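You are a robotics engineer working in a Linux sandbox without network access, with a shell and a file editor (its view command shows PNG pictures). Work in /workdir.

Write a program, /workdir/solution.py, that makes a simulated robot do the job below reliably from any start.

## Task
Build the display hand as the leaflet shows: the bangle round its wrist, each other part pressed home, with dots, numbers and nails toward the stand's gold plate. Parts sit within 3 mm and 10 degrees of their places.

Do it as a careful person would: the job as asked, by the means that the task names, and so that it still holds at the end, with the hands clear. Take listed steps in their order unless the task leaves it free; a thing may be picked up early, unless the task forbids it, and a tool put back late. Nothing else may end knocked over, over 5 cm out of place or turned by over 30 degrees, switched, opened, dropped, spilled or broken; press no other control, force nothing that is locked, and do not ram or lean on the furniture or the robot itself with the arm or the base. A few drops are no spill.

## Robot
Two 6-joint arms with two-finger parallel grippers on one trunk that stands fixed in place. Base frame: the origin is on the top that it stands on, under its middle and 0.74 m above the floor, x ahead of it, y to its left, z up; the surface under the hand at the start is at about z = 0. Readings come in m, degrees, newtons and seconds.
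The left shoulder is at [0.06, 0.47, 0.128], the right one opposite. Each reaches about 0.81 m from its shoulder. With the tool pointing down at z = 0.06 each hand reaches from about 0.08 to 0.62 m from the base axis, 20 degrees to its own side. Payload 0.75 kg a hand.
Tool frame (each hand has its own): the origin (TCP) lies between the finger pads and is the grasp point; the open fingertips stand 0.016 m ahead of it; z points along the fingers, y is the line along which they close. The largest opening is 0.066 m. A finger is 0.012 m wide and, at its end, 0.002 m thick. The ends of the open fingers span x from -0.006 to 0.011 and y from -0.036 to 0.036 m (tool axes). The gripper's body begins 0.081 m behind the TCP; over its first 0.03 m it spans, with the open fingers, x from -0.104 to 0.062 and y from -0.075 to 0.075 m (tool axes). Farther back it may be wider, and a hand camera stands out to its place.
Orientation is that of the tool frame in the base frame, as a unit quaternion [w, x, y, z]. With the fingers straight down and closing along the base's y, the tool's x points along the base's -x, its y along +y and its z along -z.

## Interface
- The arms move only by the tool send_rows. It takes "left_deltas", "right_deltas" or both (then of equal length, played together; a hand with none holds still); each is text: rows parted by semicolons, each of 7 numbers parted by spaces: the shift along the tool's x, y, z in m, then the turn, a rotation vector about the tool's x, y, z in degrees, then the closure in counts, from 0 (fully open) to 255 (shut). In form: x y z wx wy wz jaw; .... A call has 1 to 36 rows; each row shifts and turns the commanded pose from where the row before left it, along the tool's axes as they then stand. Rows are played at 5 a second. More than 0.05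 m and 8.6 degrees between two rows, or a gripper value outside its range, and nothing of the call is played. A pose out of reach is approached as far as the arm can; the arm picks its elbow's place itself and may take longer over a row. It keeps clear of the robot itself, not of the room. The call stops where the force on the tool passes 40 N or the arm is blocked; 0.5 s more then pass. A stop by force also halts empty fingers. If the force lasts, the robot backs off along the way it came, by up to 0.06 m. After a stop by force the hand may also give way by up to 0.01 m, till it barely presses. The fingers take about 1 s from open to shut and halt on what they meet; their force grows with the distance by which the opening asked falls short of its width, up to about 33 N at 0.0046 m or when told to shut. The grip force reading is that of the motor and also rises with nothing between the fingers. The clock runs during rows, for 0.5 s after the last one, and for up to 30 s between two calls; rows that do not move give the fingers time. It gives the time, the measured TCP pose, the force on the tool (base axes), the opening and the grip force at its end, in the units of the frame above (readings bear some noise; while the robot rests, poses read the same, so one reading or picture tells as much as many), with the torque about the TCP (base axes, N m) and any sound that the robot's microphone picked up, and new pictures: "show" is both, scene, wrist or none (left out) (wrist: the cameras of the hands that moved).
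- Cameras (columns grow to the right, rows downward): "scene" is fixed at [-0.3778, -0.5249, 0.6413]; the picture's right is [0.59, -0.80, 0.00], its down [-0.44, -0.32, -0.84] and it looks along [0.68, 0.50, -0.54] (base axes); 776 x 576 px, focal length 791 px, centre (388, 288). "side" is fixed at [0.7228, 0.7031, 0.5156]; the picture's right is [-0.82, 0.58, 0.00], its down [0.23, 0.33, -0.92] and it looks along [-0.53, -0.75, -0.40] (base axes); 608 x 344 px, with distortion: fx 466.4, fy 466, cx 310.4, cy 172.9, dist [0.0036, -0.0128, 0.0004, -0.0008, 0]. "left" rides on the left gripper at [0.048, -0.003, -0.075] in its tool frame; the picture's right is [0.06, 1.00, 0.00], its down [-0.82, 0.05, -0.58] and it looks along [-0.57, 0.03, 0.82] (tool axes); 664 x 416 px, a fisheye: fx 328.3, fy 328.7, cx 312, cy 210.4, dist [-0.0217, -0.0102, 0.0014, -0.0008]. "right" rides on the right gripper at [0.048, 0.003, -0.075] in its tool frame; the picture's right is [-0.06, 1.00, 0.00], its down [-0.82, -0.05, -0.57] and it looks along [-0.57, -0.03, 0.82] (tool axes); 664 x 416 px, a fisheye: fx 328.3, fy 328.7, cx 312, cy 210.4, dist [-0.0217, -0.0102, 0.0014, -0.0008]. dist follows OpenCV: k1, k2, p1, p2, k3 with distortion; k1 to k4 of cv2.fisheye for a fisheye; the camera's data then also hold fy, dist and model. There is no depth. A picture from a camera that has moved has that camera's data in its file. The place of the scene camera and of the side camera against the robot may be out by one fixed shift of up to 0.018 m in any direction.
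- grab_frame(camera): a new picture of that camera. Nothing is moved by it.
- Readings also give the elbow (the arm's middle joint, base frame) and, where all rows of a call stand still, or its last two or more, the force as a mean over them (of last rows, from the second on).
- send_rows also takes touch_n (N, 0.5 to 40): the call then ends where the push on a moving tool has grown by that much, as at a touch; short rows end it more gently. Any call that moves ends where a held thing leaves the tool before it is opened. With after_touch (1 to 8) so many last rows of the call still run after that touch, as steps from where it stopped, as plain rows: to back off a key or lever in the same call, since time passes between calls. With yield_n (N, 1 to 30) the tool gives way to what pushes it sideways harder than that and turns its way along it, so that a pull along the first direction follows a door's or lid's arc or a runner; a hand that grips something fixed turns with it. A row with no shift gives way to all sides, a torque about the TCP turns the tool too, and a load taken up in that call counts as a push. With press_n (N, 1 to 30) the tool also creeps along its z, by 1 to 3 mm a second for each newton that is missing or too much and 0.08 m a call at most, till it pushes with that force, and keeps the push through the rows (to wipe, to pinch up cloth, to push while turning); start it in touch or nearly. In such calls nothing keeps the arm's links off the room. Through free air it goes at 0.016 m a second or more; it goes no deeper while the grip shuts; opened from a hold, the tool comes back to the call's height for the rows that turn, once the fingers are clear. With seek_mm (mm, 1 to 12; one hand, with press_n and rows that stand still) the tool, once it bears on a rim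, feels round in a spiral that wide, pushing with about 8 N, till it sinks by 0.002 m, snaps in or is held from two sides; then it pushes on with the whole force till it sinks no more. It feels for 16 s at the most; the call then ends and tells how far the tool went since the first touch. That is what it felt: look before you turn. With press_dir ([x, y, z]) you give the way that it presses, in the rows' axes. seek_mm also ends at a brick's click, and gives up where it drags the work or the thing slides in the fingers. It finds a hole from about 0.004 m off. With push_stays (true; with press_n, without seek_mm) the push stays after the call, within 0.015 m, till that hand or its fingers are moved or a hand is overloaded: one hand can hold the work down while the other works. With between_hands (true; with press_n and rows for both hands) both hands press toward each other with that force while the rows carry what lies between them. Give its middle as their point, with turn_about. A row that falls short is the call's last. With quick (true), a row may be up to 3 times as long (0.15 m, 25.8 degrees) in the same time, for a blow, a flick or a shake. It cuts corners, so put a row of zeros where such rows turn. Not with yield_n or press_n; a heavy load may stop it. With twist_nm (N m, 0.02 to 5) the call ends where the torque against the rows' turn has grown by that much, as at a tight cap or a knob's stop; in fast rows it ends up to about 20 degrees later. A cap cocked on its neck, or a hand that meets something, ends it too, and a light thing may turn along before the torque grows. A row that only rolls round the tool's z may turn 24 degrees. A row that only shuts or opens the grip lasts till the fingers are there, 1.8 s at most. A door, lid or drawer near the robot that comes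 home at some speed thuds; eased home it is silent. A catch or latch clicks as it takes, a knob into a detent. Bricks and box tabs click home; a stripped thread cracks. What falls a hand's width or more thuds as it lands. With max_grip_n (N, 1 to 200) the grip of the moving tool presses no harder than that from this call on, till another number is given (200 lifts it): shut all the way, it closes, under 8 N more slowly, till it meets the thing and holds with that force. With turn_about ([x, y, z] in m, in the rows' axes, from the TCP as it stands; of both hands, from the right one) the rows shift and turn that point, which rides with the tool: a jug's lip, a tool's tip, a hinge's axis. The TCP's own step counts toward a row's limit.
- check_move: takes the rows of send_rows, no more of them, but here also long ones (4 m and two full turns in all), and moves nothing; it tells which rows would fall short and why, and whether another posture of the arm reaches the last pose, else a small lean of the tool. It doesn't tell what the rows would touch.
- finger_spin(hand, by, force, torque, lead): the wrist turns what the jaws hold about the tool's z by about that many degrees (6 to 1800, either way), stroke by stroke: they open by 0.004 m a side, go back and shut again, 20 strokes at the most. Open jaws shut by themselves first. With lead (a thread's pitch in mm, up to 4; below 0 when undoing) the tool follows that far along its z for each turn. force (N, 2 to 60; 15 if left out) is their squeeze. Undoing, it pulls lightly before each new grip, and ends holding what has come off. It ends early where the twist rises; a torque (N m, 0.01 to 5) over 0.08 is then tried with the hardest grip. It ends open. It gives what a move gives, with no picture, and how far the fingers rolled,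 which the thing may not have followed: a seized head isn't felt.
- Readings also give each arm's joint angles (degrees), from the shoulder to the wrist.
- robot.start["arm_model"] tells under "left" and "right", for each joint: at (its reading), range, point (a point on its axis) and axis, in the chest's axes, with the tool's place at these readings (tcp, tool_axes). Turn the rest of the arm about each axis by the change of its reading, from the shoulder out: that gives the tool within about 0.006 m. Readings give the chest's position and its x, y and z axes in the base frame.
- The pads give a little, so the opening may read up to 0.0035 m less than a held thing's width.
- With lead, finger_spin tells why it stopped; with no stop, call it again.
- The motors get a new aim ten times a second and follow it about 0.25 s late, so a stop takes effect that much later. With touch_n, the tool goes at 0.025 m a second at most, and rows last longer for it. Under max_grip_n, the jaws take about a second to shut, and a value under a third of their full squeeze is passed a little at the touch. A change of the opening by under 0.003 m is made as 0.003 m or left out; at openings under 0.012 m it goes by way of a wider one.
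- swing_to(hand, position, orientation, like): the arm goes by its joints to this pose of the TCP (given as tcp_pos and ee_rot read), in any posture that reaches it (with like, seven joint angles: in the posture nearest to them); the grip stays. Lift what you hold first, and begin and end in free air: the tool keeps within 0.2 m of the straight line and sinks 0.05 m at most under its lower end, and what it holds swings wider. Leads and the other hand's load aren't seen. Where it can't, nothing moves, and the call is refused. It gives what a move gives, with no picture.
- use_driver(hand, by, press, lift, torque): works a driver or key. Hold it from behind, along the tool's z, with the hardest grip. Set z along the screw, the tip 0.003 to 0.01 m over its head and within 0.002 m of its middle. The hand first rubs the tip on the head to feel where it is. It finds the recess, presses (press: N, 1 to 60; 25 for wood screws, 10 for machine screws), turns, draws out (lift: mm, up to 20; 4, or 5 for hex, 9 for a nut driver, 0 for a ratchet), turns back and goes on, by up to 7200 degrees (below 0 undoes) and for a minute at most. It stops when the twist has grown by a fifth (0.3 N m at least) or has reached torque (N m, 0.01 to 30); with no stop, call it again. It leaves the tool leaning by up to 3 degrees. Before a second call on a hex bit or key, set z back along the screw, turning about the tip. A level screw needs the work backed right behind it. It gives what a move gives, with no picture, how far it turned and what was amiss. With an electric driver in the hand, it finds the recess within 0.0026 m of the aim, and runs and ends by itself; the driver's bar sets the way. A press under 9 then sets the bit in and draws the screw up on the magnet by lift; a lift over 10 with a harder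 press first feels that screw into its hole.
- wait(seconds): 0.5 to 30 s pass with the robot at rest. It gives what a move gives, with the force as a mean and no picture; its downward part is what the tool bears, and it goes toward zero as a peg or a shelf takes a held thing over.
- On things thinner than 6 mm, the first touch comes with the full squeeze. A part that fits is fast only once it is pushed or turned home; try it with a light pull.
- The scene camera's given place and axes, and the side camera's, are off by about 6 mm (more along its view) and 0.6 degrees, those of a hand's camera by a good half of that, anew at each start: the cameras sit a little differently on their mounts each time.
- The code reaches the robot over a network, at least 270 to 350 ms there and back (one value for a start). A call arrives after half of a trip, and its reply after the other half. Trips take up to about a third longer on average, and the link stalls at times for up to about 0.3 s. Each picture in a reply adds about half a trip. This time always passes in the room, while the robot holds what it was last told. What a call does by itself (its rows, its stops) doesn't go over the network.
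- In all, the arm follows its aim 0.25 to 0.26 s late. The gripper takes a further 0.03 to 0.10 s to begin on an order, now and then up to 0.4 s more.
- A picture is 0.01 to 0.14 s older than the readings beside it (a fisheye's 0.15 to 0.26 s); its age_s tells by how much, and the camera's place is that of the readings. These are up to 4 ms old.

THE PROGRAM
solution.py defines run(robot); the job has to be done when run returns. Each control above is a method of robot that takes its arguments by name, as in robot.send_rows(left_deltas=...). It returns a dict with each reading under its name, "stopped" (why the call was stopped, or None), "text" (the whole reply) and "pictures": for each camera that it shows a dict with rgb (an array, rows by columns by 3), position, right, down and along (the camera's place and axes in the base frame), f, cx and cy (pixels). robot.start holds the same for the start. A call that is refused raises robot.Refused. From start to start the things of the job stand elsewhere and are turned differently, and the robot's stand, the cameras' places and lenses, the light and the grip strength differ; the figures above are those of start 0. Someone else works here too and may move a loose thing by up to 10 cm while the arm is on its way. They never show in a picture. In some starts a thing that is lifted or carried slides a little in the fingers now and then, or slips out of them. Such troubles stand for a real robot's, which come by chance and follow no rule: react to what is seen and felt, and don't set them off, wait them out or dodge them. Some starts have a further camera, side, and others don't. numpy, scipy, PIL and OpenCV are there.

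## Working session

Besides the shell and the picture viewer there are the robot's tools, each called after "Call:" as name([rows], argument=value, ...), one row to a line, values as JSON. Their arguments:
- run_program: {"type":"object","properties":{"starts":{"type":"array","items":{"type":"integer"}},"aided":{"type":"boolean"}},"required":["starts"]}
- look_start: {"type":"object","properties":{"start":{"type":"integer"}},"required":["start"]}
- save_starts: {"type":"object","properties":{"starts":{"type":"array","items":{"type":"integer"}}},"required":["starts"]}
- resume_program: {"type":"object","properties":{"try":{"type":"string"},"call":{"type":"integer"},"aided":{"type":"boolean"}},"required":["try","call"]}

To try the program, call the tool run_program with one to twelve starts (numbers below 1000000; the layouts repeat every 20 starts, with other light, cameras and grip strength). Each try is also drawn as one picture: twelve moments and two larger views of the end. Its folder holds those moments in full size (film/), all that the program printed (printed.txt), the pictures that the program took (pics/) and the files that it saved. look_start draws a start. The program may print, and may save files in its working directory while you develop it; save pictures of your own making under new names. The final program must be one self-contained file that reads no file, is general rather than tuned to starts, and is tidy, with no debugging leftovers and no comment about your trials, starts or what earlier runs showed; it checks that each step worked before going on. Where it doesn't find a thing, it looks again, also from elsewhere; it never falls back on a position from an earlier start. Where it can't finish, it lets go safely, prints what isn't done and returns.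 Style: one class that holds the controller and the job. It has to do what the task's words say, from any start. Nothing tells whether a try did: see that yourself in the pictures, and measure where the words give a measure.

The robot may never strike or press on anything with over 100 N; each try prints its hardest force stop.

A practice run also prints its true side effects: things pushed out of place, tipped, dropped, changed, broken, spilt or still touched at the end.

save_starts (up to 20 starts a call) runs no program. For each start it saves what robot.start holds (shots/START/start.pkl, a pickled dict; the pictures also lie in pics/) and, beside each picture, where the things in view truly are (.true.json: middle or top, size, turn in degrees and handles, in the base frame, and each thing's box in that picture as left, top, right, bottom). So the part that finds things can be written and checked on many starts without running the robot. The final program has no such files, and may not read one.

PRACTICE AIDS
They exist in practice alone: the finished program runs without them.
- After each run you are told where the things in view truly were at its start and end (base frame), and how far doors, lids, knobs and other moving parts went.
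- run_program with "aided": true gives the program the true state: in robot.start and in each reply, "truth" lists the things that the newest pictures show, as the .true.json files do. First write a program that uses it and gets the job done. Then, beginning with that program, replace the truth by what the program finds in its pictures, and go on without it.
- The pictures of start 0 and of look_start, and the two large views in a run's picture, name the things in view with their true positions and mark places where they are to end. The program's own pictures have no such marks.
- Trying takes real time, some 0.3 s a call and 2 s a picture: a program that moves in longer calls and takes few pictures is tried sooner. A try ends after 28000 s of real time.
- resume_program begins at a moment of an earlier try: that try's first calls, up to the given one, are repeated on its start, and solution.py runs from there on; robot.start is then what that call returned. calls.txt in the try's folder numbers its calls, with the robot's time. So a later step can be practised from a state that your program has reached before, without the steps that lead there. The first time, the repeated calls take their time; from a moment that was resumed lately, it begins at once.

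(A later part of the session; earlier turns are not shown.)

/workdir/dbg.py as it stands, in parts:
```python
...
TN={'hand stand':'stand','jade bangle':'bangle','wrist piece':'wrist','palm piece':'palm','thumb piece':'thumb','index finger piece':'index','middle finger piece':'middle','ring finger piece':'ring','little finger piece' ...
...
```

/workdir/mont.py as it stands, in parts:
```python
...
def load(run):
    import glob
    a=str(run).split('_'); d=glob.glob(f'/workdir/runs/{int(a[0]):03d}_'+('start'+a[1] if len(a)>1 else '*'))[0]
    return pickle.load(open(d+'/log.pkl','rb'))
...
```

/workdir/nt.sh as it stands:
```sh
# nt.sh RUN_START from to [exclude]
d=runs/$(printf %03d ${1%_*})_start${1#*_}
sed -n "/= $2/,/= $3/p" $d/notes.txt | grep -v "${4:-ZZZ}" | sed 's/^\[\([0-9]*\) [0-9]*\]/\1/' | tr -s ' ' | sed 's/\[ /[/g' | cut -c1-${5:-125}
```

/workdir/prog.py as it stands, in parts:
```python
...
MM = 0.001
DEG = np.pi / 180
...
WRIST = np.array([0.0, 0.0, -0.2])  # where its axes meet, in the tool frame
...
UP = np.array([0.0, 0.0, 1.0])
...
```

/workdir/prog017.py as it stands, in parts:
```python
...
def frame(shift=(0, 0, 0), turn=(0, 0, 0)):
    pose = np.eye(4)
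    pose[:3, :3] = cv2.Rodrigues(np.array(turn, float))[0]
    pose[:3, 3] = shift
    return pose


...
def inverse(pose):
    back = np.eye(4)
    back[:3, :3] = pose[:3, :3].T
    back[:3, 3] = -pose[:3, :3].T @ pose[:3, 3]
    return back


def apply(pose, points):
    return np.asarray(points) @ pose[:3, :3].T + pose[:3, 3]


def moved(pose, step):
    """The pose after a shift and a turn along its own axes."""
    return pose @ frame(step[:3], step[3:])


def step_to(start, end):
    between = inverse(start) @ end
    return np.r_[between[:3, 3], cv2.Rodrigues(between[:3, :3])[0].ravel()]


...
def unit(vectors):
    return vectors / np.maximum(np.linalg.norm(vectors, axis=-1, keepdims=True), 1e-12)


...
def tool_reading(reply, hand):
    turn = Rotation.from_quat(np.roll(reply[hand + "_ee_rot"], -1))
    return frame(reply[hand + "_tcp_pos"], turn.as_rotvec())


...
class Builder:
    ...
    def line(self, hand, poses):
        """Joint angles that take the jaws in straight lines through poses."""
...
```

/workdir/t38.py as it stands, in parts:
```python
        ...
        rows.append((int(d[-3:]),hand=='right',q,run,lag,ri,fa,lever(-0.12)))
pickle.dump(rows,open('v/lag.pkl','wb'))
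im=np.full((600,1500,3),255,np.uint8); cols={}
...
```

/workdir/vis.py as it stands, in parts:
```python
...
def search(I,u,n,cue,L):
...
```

View /workdir/v/a.png

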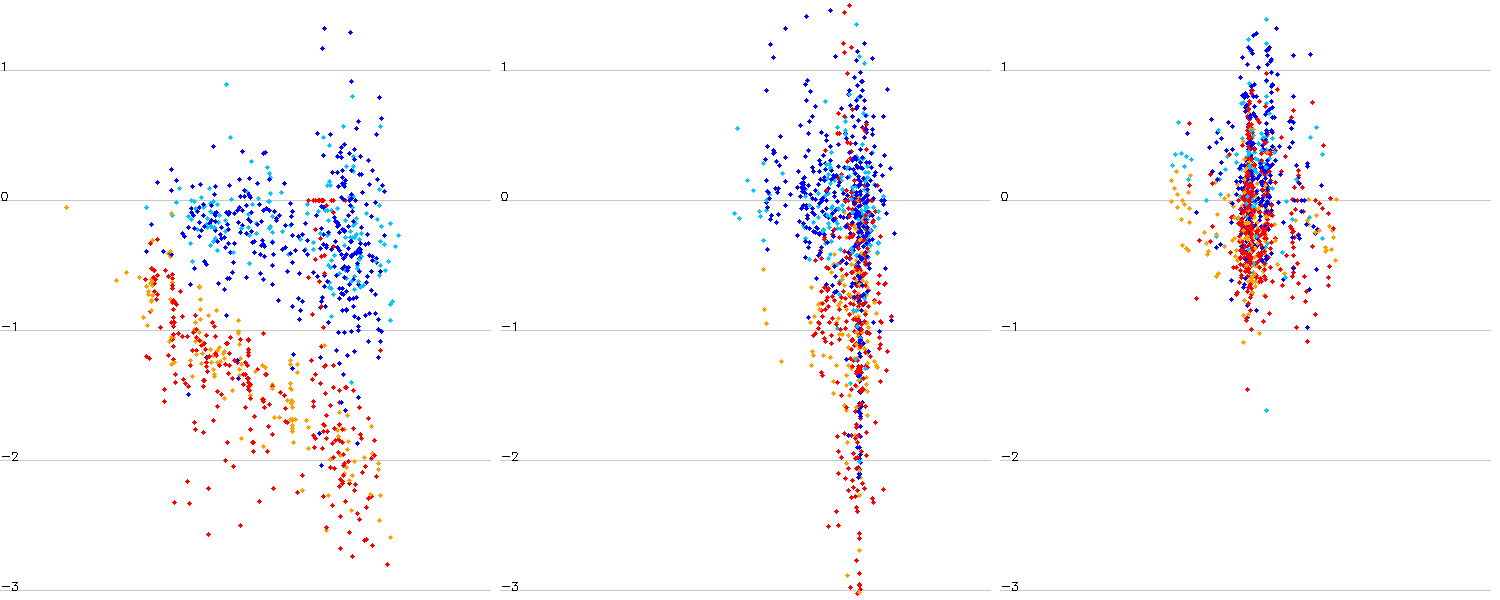

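```bash
cd /workdir && cat > t39.py <<'E'
import pickle,glob
from dbg import *
np.set_printoptions(precision=2)
rows=pickle.load(open('v/lag.pkl','rb'))
im=np.full((600,1500,3),255,np.uint8)
for k in range(3):
    for y in range(-3,2): cv2.line(im,(k*500,int(200-y*130)),(k*500+490,int(200-y*130)),(200,200,200)); cv2.putText(im,str(y),(k*500,int(200-y*130)),0,.4,(0,0,0))
for s,h,q,run,lag,ri,fa,lv in rows:
    if s==318: continue
    for k,j,x in((0,2,q[2]*3),(1,1,q[2]*3),(2,2,min(abs(run[2]),60)*8)):
        if abs(run[j])>2: cv2.circle(im,(int(k*500+x),int(200-lag[j]*130)),2,((255,0,0) if h else (255,200,0)) if run[j]>0 else ((0,0,255) if h else (0,160,255)),-1)
cv2.imwrite('v/a.png',im)
for s,h,q,run,lag,ri,fa,lv in rows:
    if s==317 and h and q[2]<60: print(q[:5].round(),run[[1,2,4]].round(1),lag)
E
python3 t39.py | head -40
```

```text
[62. 33. 46. -4. 91.] [ 34.8 -71.6  33.4] [ 0.04 -0.89 -0.09 -0.27 -0.61  0.23]
[59. 37. 39. -4. 93.] [ 4.1 -6.6  1.7] [ 0.08 -0.73 -0.37 -0.1  -0.31 -0.16]
[59. 36. 52. -4. 83.] [ -2.4  12.5 -10.2] [-0.04 -2.13  0.22 -0.27 -0.66  0.06]
[59. 37. 45. -3. 90.] [  0.9 -10.    9.1] [-0.01 -0.69 -0.49  0.16 -0.02 -0.18]
[ 62.  32.  46.  -2. 103.] [ 29.5 -64.5  40.3] [-0.02 -1.01  0.32 -0.03 -0.65  0.1 ]
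[61. 26. 56. -1. 88.] [ 14.3 -48.8  -1.3] [ 0.12 -0.85 -0.16 -0.16 -0.65  0.25]
[58. 31. 48. -0. 91.] [ 4.9 -7.6  3.1] [-0.15 -0.91 -0.09  0.24 -0.18 -0.38]
[58. 31. 49. -0. 90.] [-0.4  1.3 -1.2] [-0.17 -2.02  0.75  0.13 -0.47 -0.45]
[59. 32. 44. -1. 95.] [  1.9 -10.3   8.3] [-0.04 -0.79 -0.42  0.07  0.19 -0.18]
[ 63.  24.  49.  -2. 103.] [ 15.5 -58.   -1.6] [ 0.03 -0.94 -0.28  0.2  -0.25  0.03]
[ 59.  29.  42.  -1. 105.] [ 5.2 -5.9 -0.6] [-0.3  -1.26  0.3   0.25 -0.28 -0.5 ]
[59. 26. 56. -1. 94.] [ -3.7  14.6 -10.9] [-0.32 -2.68  0.84  0.09 -0.36 -0.67]
[59. 25. 55. -1. 97.] [ 1.2 -8.8  7.6] [-0.13 -0.71 -0.54  0.05  0.03 -0.15]
[ 53.  27.  46.  -1. 102.] [ 27.3 -69.5  36.2] [-0.23 -0.68 -0.56  0.16 -0.05 -0.45]
[ 56.  29.  45.  -1. 101.] [ 0.9 -0.6 -0.7] [-0.17 -1.05  0.    0.04 -0.33 -0.34]
[59. 32. 44. -2. 99.] [-1.1  4.3 -3.2] [-0.17 -2.82  1.14  0.15 -0.53 -0.5 ]
[ 59.  34.  38.  -2. 105.] [  2.9 -12.    9.1] [-0.29 -1.17  0.44  0.13 -0.47 -0.35]
[ 52.  41.  33.  -3. 101.] [ 44.6 -95.9  52.6] [-0.33 -0.87 -0.04 -0.02 -0.43 -0.76]
[ 55.  42.  33.  -4. 101.] [ 0.8 -1.1 -0.2] [ 0.01 -0.52 -0.59 -0.22 -0.01 -0.36]
[60. 44. 34. -5. 98.] [-1.6  5.3 -3.7] [ 0.04 -3.08  1.59 -0.01 -0.93  0.05]
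[55. 38. 41. -5. 95.] [-6.9 10.1 -3.4] [ 0.1  -2.66  0.91  0.52 -0.11 -1.25]
[ 64.  30.  45.  -2. 107.] [ 38.5 -89.1  55.2] [-0.11 -1.56  1.21 -0.09 -0.67 -0.4 ]
[ 64.  30.  43.  -2. 108.] [ 0.4 -1.4  1.1] [-0.13 -1.48  1.07  0.05 -0.52 -0.52]
[ 64.  31.  41.  -2. 109.] [0. 0. 0.] [-0.08 -1.91  1.77 -0.02 -1.3  -0.46]
[ 49.  31.  42.  -3. 104.] [ 19.3 -31.6  11.3] [-0.38 -0.37 -0.88  0.19  0.24 -0.75]
[ 72.  31.  42.  -3. 103.] [ 4.5 -3.8 -1. ] [-0.19 -1.19  0.44  0.16 -0.38 -0.8 ]
[33. 38. 55. 21. 99.] [ 32.8 -40.   22.5] [ 0.14 -0.34 -1.    0.17  0.62 -0.43]
[54. 27. 59. -3. 96.] [-11.1   4.1  -3.4] [-0.45 -2.15  0.31 -0.24 -0.37 -0.55]
[ 37.  47.  36.  22. 107.] [ 36.8 -49.2  28. ] [ 0.51 -1.09  0.51  0.1  -0.36 -0.74]
[ 76.  34.  49. -26. 103.] [ 15.9 -23.4   2.6] [-0.22 -0.89 -0.01 -0.33 -0.03 -0.59]
[44. 20. 60. -3. 97.] [  4.3  -2.7 -11.7] [-0.34 -0.05 -1.33  0.16  0.22 -1.04]
[ 37.  47.  37.  21. 107.] [ 37.3 -49.6  28.4] [ 0.57 -0.55 -0.64  0.47  0.44 -0.59]
[ 76.  36.  47. -27. 104.] [ 16.2 -24.2   2.7] [-0.13 -1.87  1.45 -0.21 -0.77 -0.22]
[ 46.  28.  46.  -2. 102.] [ 5.  -4.3 -8.2] [-0.26 -0.72 -0.28 -0.01 -0.42 -0.77]
[ 67.  29.  45.  -3. 102.] [ 5.5 -4.6 -1.2] [-0.09 -1.34  0.69 -0.03 -0.31 -0.59]
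[ 36.  47.  35.  22. 108.] [ 45.2 -57.1  32.4] [ 0.51  0.79 -0.29 -0.37 -0.34 -0.33]
[ 76.  36.  47. -27. 104.] [ 17.1 -22.9   2.8] [-0.06 -1.52  1.14 -0.14 -0.62 -0.13]
[ 47.  28.  47.  -3. 101.] [ 5.  -4.3 -7.8] [-0.21 -0.23 -1.24  0.1   0.36 -0.74]
[ 67.  30.  44.  -3. 103.] [ 5.4 -4.9 -0.4] [ 0.02 -1.62  1.17 -0.21 -0.72 -0.11]
[ 52.  35.  46.  -3. 102.] [  2.8 -19.4  13.6] [ 1.08 -1.    0.06  0.16 -0.36 -0.12]
```

View /workdir/v/a.png

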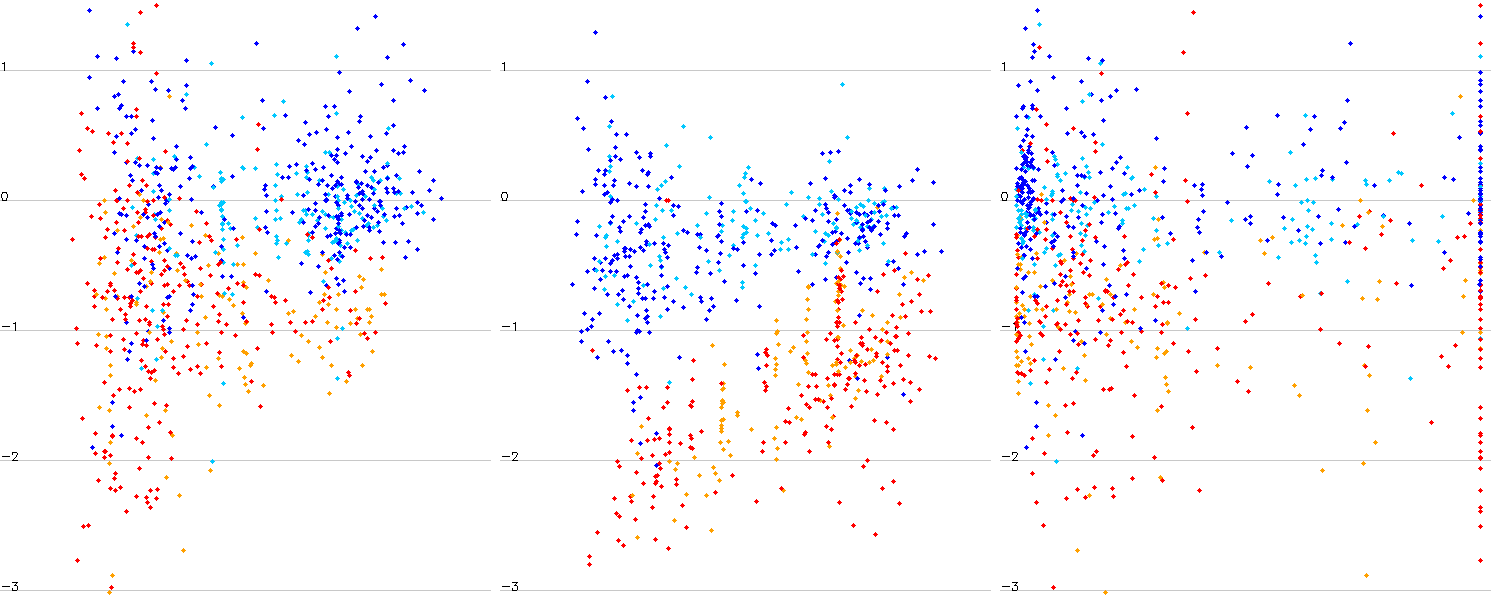

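```bash
cd /workdir && cat > t40.py <<'E'
import pickle,glob
from dbg import *
im=np.full((900,1500,3),255,np.uint8)
for n,d in enumerate(['314','315','316','319','406','404']):
    L=pickle.load(open(f'runs/017_start{d}/log.pkl','rb')); C=None; y0=75+n*150
    for y in(-1,0,1): cv2.line(im,(0,y0+y*50),(1500,y0+y*50),(210,210,210))
    for i,(k,a,r) in enumerate(L):
        if k=='swing_to' and a['hand']=='right': C=frame(a['position'],Rotation.from_quat(np.roll(a['orientation'],-1)).as_rotvec()); cv2.line(im,(int((i-120)*2.8),y0-60),(int((i-120)*2.8),y0+60),(0,0,0))
        if k=='send_rows' and 'right_deltas' in a:
            for row in a['right_deltas'].split(';'): C=moved(C,np.array(row.split(),float)[:6]*[1,1,1,DEG,DEG,DEG])
            T=tool_reading(r,'right'); w=T[:3,:3]@step_to(T,C)[3:]/DEG
            rad=unit((T[:3,3]-(0.06,-0.47,0))*(1,1,0)); tan=np.cross(UP,rad)
            e=(apply(C,WRIST)-apply(T,WRIST))/MM
            for v,c in((w[2],(255,0,0)),(w@rad,(0,160,0)),(e@tan/5,(0,0,255))): cv2.circle(im,(int((i-120)*2.8),int(y0-v*50)),2,c,-1)
cv2.imwrite('v/a.png',im)
E
python3 t40.py
```

```text
(no output)
```

View /workdir/v/a.png

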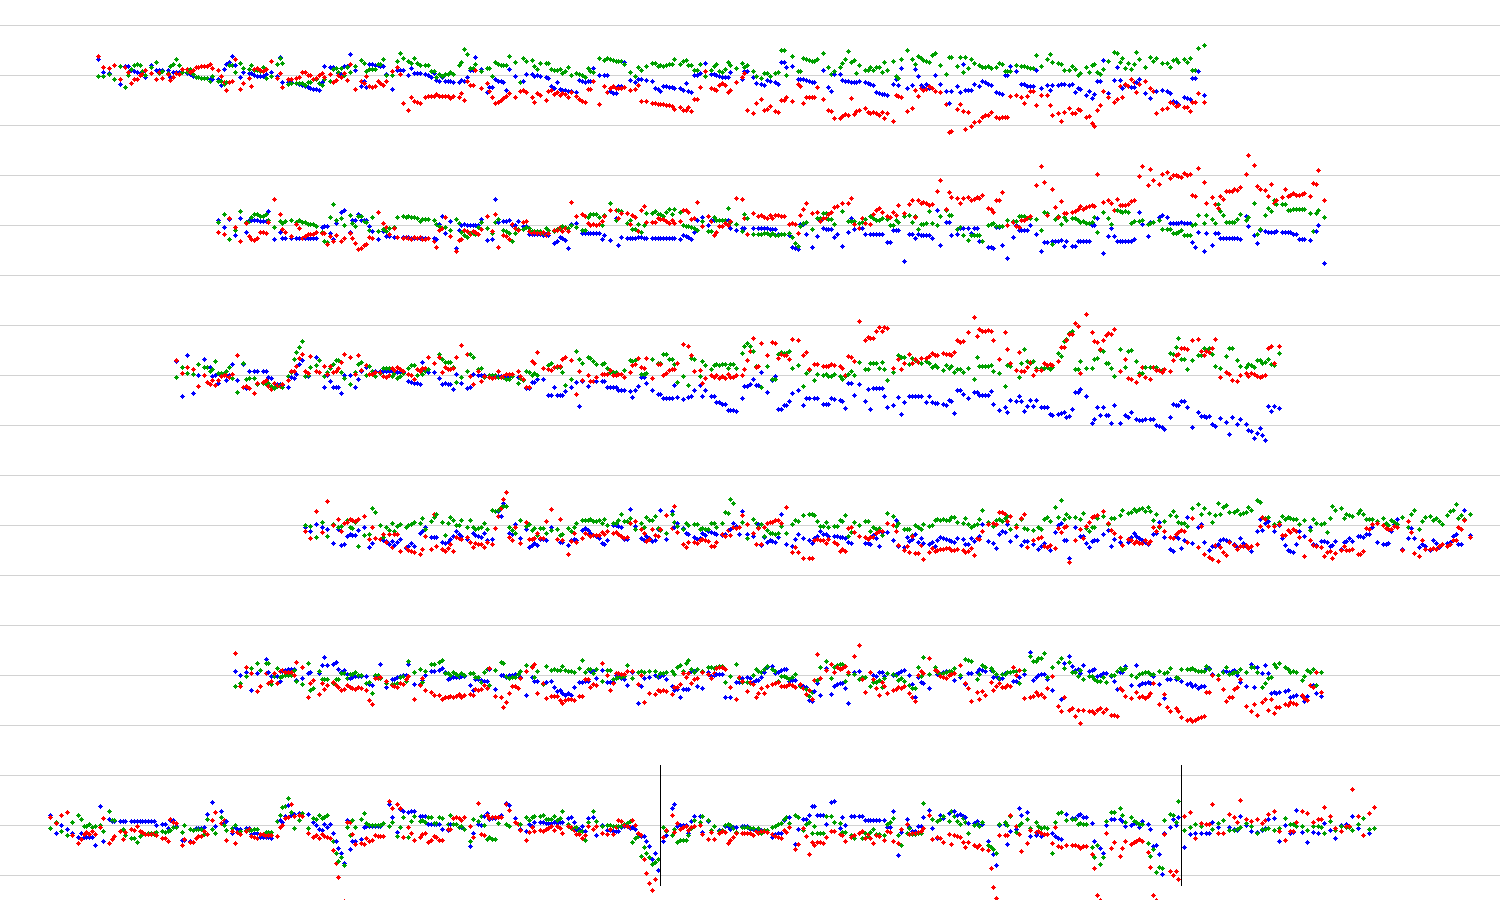

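```bash
cd /workdir && cat > tr.py <<'E'
# tr.py 17_312 index 385 400 : true pose of a part and the tool's reading, call by call
import sys,pickle
from dbg import *
a=sys.argv[1].split('_'); L=pickle.load(open(f'runs/{int(a[0]):03d}_start{a[1]}/log.pkl','rb')); name=sys.argv[2]; NT={v:k for k,v in TN.items()}
hand='left' if name in('wrist','palm','bangle') else 'right'
for k in range(int(sys.argv[3]),min(len(L),int(sys.argv[4]))):
    r=L[k][2]
    if hand+'_tcp_pos' not in r: continue
    t=[t for t in r.get('truth',[]) if t['name']==NT[name]]
    print(k,np.array(r[hand+'_tcp_pos'])*1000,'w%.1f'%(r[hand+'_width']*1000),'Fz',r[hand+'_wrist_force'][2],r.get('heard') or '',*([np.array(t[0]['centre'])*1000,'foot',t[0]['foot_top_z'][0],'yaw',t[0]['yaw'],'tilt',t[0].get('tilt')] if t else []))
E
python3 tr.py 17_312 index 386 400; python3 tr.py 17_312 index 526 533; sh nt.sh 17_404 'thumb 0' 'thumb nail 0' | grep '==\|push\|plan' | cut -c1-110 | grep -B10 -A1 'F \[[^]]* [34][0-9]\.\|plan.*index' | head -40
```

```text
386 [229.2  63.1 219.2] w0.0 Fz 4.6  [233.  61. 164.] foot 0.133 yaw -17.0 tilt 0
387 [229.2  62.5 217. ] w0.0 Fz 4.1  [233.  61. 164.] foot 0.133 yaw -17.0 tilt 0
388 [229.2  63.1 214.3] w0.0 Fz 4.7  [233.  61. 164.] foot 0.133 yaw -17.0 tilt 0
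389 [229.2  62.8 213.2] w0.0 Fz 6.1  [233.  61. 164.] foot 0.133 yaw -17.0 tilt 0
390 [229.3  62.7 213.2] w0.0 Fz 4.3  [233.  61. 164.] foot 0.133 yaw -17.0 tilt 0
391 [229.3  62.6 213.1] w0.0 Fz 8.1  [233.  61. 164.] foot 0.133 yaw -17.0 tilt 0
392 [228.5  59.6 213. ] w0.0 Fz 10.0  [233.  59. 164.] foot 0.132 yaw -17.0 tilt 3
393 [228.6  58.6 212.9] w0.0 Fz 10.0  [233.  59. 164.] foot 0.132 yaw -17.0 tilt 4
394 [228.4  57.6 212.7] w0.0 Fz 12.5  [233.  58. 164.] foot 0.132 yaw -17.0 tilt 5
395 [228.4  57.6 212.7] w0.0 Fz 17.9  [233.  58. 164.] foot 0.132 yaw -17.0 tilt 5
396 [228.1  56.2 212.7] w0.0 Fz 17.3  [232.  57. 164.] foot 0.132 yaw -17.0 tilt 5
397 [228.1  57.5 212.5] w0.0 Fz 31.1  [233.  58. 164.] foot 0.132 yaw -17.0 tilt 5
398 [227.9  57.  212.5] w0.0 Fz 30.9  [232.  58. 164.] foot 0.132 yaw -17.0 tilt 5
399 [227.9  57.1 212.5] w0.0 Fz 2.3  [233.  60. 164.] foot 0.133 yaw -17.0 tilt 2
526 [224.6  62.9 193.3] w14.8 Fz 4.7  [229.  61. 164.] foot 0.133 yaw -13.0 tilt 1
528 [224.1  62.5 193. ] w14.8 Fz 5.5  [229.  60. 164.] foot 0.133 yaw -13.0 tilt 1
529 [224.   61.7 193. ] w14.8 Fz 10.2  [229.  60. 164.] foot 0.133 yaw -13.0 tilt 0
530 [223.5  59.9 192.6] w14.8 Fz 16.4  [229.  58. 164.] foot 0.132 yaw -13.0 tilt 3
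531 [223.4  58.9 192.1] w14.8 Fz 13.9  [229.  58. 164.] foot 0.132 yaw -13.0 tilt 5
532 [223.2  59.1 191.7] w14.8 Fz 19.1 snap [228.  58. 164.] foot 0.132 yaw -13.0 tilt 3
222 push [-2.7 2.2 1.1 0.2 0.3 -0.4] F [1.2 2. 16.3] w 13.0
223 push [-3. 2.5 1. 0.4 0.3 -0.7] F [3.5 6.6 20.3] w 13.0
224 push [-5.9 4.7 -4.9 1.4 1.5 -0.5] F [1.4 4.2 21.3] w 13.3
238 push [-0.5 -0.1 3.4 -1.1 -1. -1.2] F [2.1 3.3 9. ] w 0.0
239 push [-0.5 -0.1 3.4 -1.1 -1. -1.2] F [3.1 6.8 13.9] w 0.0
240 push [-0.5 -0.1 3.4 -1.1 -1. -1.2] F [-0.2 3.2 13.8] w 0.0
241 push [-0.5 -0.1 3.4 -1.1 -1. -1.2] F [1.7 8. 21.1] w 0.0
242 push [-0.5 -0.1 3.4 -1.1 -1. -1.2] F [0.8 8.2 25.8] w 0.0
243 push [-0.5 -0.1 3.4 -1.1 -1. -1.2] F [0.6 6. 26.2] w 0.0
245 ===== index 0
245 plan index cost 0.69 risk 0.0 0.0 spin 0.0 at [0.5 -0.3 48.1] z [0.1 -0.1 -1. ] y [0.5 0.9 0. ] q [63.9 28
280 push [-0.5 0.7 1.8 -0.6 -0.2 0.1] F [2.6 7.2 7.4] w 14.8
--
326 push [-4.2 1.7 1.3 0.3 0.1 0.3] F [0. 0. 13.7] w 14.0
327 push [-4.3 1.8 1.2 0.3 0.1 0.3] F [1. 4.7 17.9] w 14.0
328 push [-5.1 2.2 -0.4 0.4 0.6 0.3] F [5. 12.2 27.2] w 14.2
329 push [-6. 2.8 -2.9 0.6 0.9 0.4] F [3.1 7.5 24.3] w 14.4
346 push [-0.1 0.3 3.2 -0.7 -1.1 -0.9] F [3.5 9.4 10.4] w 0.0
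347 push [-0.1 0.3 3.2 -0.7 -1.1 -0.9] F [-1.5 -2. 7.9] w 0.0
348 push [-0.1 0.3 3.2 -0.7 -1.1 -0.9] F [-1.8 -0.4 10.9] w 0.0
349 push [-0.1 0.3 3.2 -0.7 -1.1 -0.9] F [1.9 4.8 17.8] w 0.0
350 push [-0.1 0.3 3.2 -0.7 -1.1 -0.9] F [1.8 6.9 23.6] w 0.0
351 push [-0.1 0.3 3.2 -0.7 -1.1 -0.9] F [3.8 12.4 28.8] w 0.0
352 push [-0.1 0.3 3.2 -0.7 -1.1 -0.9] F [4.9 13.5 36.3] w 0.0
353 push [-0.1 0.3 3.2 -0.7 -1.1 -0.9] F [-0.4 4. 31.4] w 0.0
354 push [-0.1 0.3 3.2 -0.7 -1.1 -0.9] F [-0.5 -1.7 5.6] w 0.7
```

```bash
cd /workdir && for d in 007_start5 009_start219 015_start305; do echo $d; ls runs/$d | grep -v '^o[0-9]' | tr '\n' ' '; echo; f=runs/$d/notes.txt; [ -f $f ] || f=runs/$d/printed.txt; grep -B5 -A2 'left the tool' $f | cut -c1-200 | head -12; done; grep -c 'slid \|shifted [a-z ]*nail\|shifted [wbp]' runs/01[4-7]*/notes.txt | tr '\n' ' ' | sed 's/runs.//g; s/.notes.txt//g'
```

```text
007_start5
calls.txt film.png log.pkl looks.pkl printed.txt solution.py 
009_start219
calls.txt film.png notes.txt printed.txt solution.py 
[15 34] plan wrist cost 0.88 spin 0.0 at [ 2.   0.  58.5] z [ 0.  0. -1.] y [0. 1. 0.] q [ 69.9  29.7  72.4  -2.5  77.9 -76. ]
[17] look sta 0.95/142/0.4 wri 0.82/214/0.4 pal 0.80/192/0.2
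[20 47]   miss left jaws [ 0.4  0.4 -0.3 -0.  -0.1 -0.5] F [ 0.2 -1.  -2.6]
[21 48]   miss left jaws [ 0.4  0.2  0.1 -0.1  0.1  0.1] F [ 1.3 -3.  -3. ]
[22 50] gripped 10.8 want 12.3 F [ 1.3 -2.6 -0.5] [-0.9  0.3 -0.4 -0.1 -0.2 -0.5]
[23 52]   ! stopped in row 5 (left hand): the held thing left the tool; the commanded pose is now the measured one None F [ 0.4 -1.1  0.6] w 0.0
[23 52] TROUBLE wrist it slipped out of the jaws
[23 52] ===== wrist 1
--
[505 840]   miss middle nail [-0.2  0.2 -1.8  0.  -0.1  0. ] F [0.4 4.8 1.4]
[506 841]   press to 6.3 with 0 [-1.1  0.7 11.1 -0.4  0.7 -0.4] F [ 4.4 11.9  5.8] w 12.8
[507 843]   press to 5.1 with 0 [-2.   0.2 10.6 -0.5  0.9 -0.2] F [2.3 5.9 8.7] w 12.8
015_start305
calls.txt film.png notes.txt printed.txt solution.py 
[56 117]   miss left jaws [-1.  -0.5 -0.5] [ 0.2 -0.1 -0.3]
[57 119]   miss left jaws [-0.  -0.1  0.1] [ 0.2 -0.1 -0.2]
[59 122]   at [ 0.1  0.3 -0.9  0.   0.3 -0.1] q [ 53.7  11.3 120.1 -16.8  65.2  66.5]
[60 123] gripped 7.2 want 8.7 F [ 0.6 -1.   2.5] [ 0.1 -0.4 -1.3 -0.1 -0.1 -0.1]
[62] look ban 0.91/274/14.4 pal 0.77/28/0.2
[63 129]   ! stopped in row 11 (left hand): the held thing left the tool; the commanded pose is now the measured one None F [0.2 1.  0. ] w 0.0
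[63 129] TROUBLE bangle it slipped out of the jaws
[63 129] ===== bangle 1
014_start200:2 014_start205:2 014_start209:0 014_start219:2 015_start300:8 015_start301:1 015_start302:9 015_start303:6 015_start304:2 015_start305:0 015_start306:0 015_start307:3 015_start308:0 015_start309:0 015_start310:0 015_start311:2 016_start304:7 016_start306:0 016_start307:6 016_start309:6 016_start310:2 016_start311:1 017_start312:7 017_start313:0 017_start314:0 017_start315:0 017_start316:2 017_start317:2 017_start318:5 017_start319:5 017_start404:2 017_start406:1 
```

```bash
cd /workdir && cat > t41.py <<'E'
# true motion of held parts in the jaws between the grip and the hover
import sys,pickle,re,glob
from dbg import *
NT={v:k for k,v in TN.items()}
for d in sorted(glob.glob(f'runs/{sys.argv[1]}_start*')):
    L=pickle.load(open(d+'/log.pkl','rb')); N=open(d+'/notes.txt').read(); out=[]
    for m in re.finditer(r'===== ([a-z ]+) \d\n(.*?)(?======|\Z)',N,re.S):
        name=m.group(1); hand='left' if name in('wrist','palm','bangle') else 'right'
        g=re.search(r'\[(\d+) \d+\] gripped',m.group(2))
        if not g: continue
        S=[]
        for k in range(int(g.group(1)),int(g.group(1))+8):
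            r=L[k][2]; t=[t for t in r.get('truth',[]) if t['name']==NT[name]]
            if t and hand+'_tcp_pos' in r: S.append((k,apply(inverse(tool_reading(r,hand)),t[0]['centre'])/MM,t[0].get('tilt',0)))
        if len(S)<3: continue
        out.append('%s%s %.0f/%d'%(name[:2],'N'*('nail' in name),(S[-1][1]-S[0][1])[2],S[-1][2]))
    print(d[-3:],*out)
E
python3 t41.py 017
```

```text
312 wr -0/1 ba -0/21 pa 6/0 th 1/1 li 0/1 in -0/1 in 0/1 in -0/0 ri 0/1 mi -0/1 thN 0/1
313
314 wr 0/1 ba -5/20 pa 1/1 th 1/0 li 0/0 in -1/0 ri 0/1 mi 0/0 thN -0/0 liN -1/1 inN -1/1 riN -0/0 miN -0/1
315 wr -3/1 ba -2/20 pa -4/0 th -1/0 li -1/1 in -0/0 ri -0/0 mi -1/1 thN -0/0 liN -2/1 inN -1/1 riN -1/1 miN -1/1
316 wr -1/1 ba 0/19 pa -2/0 th -1/1 li -1/0 in -1/0 ri -1/0 mi -2/1 thN 0/0 liN -1/2 inN -2/2 riN -3/1 miN -2/1
317 wr 0/1 ba -3/21 pa 0/0 th 1/1 li -0/1 in -0/0 ri 0/1 mi -1/0 thN -0/1 liN -1/4
318 wr 1/1 ba 3/20 pa 2/1 th 0/1 li -0/0 in 1/0 ri 1/0 mi -1/0 thN -3/1
319 wr -0/1 ba 2/20 pa -1/0 th -1/1 li -0/1 in -2/0 ri -0/0 mi -0/0 thN 0/1 liN 1/1 inN -2/1 riN -1/1 miN -1/1
404 wr 5/1 ba 2/20 pa 1/1 th 1/1 li 1/0 in 1/0 ri 2/1 mi 1/0 thN 1/3 liN 1/1
406 wr -1/0 ba 5/20 pa 0/0 th -1/1 li -0/1 in -0/0 ri -0/0 mi -2/1 thN -1/1 liN -1/1 inN -2/2 riN -1/1 miN -1/1
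```

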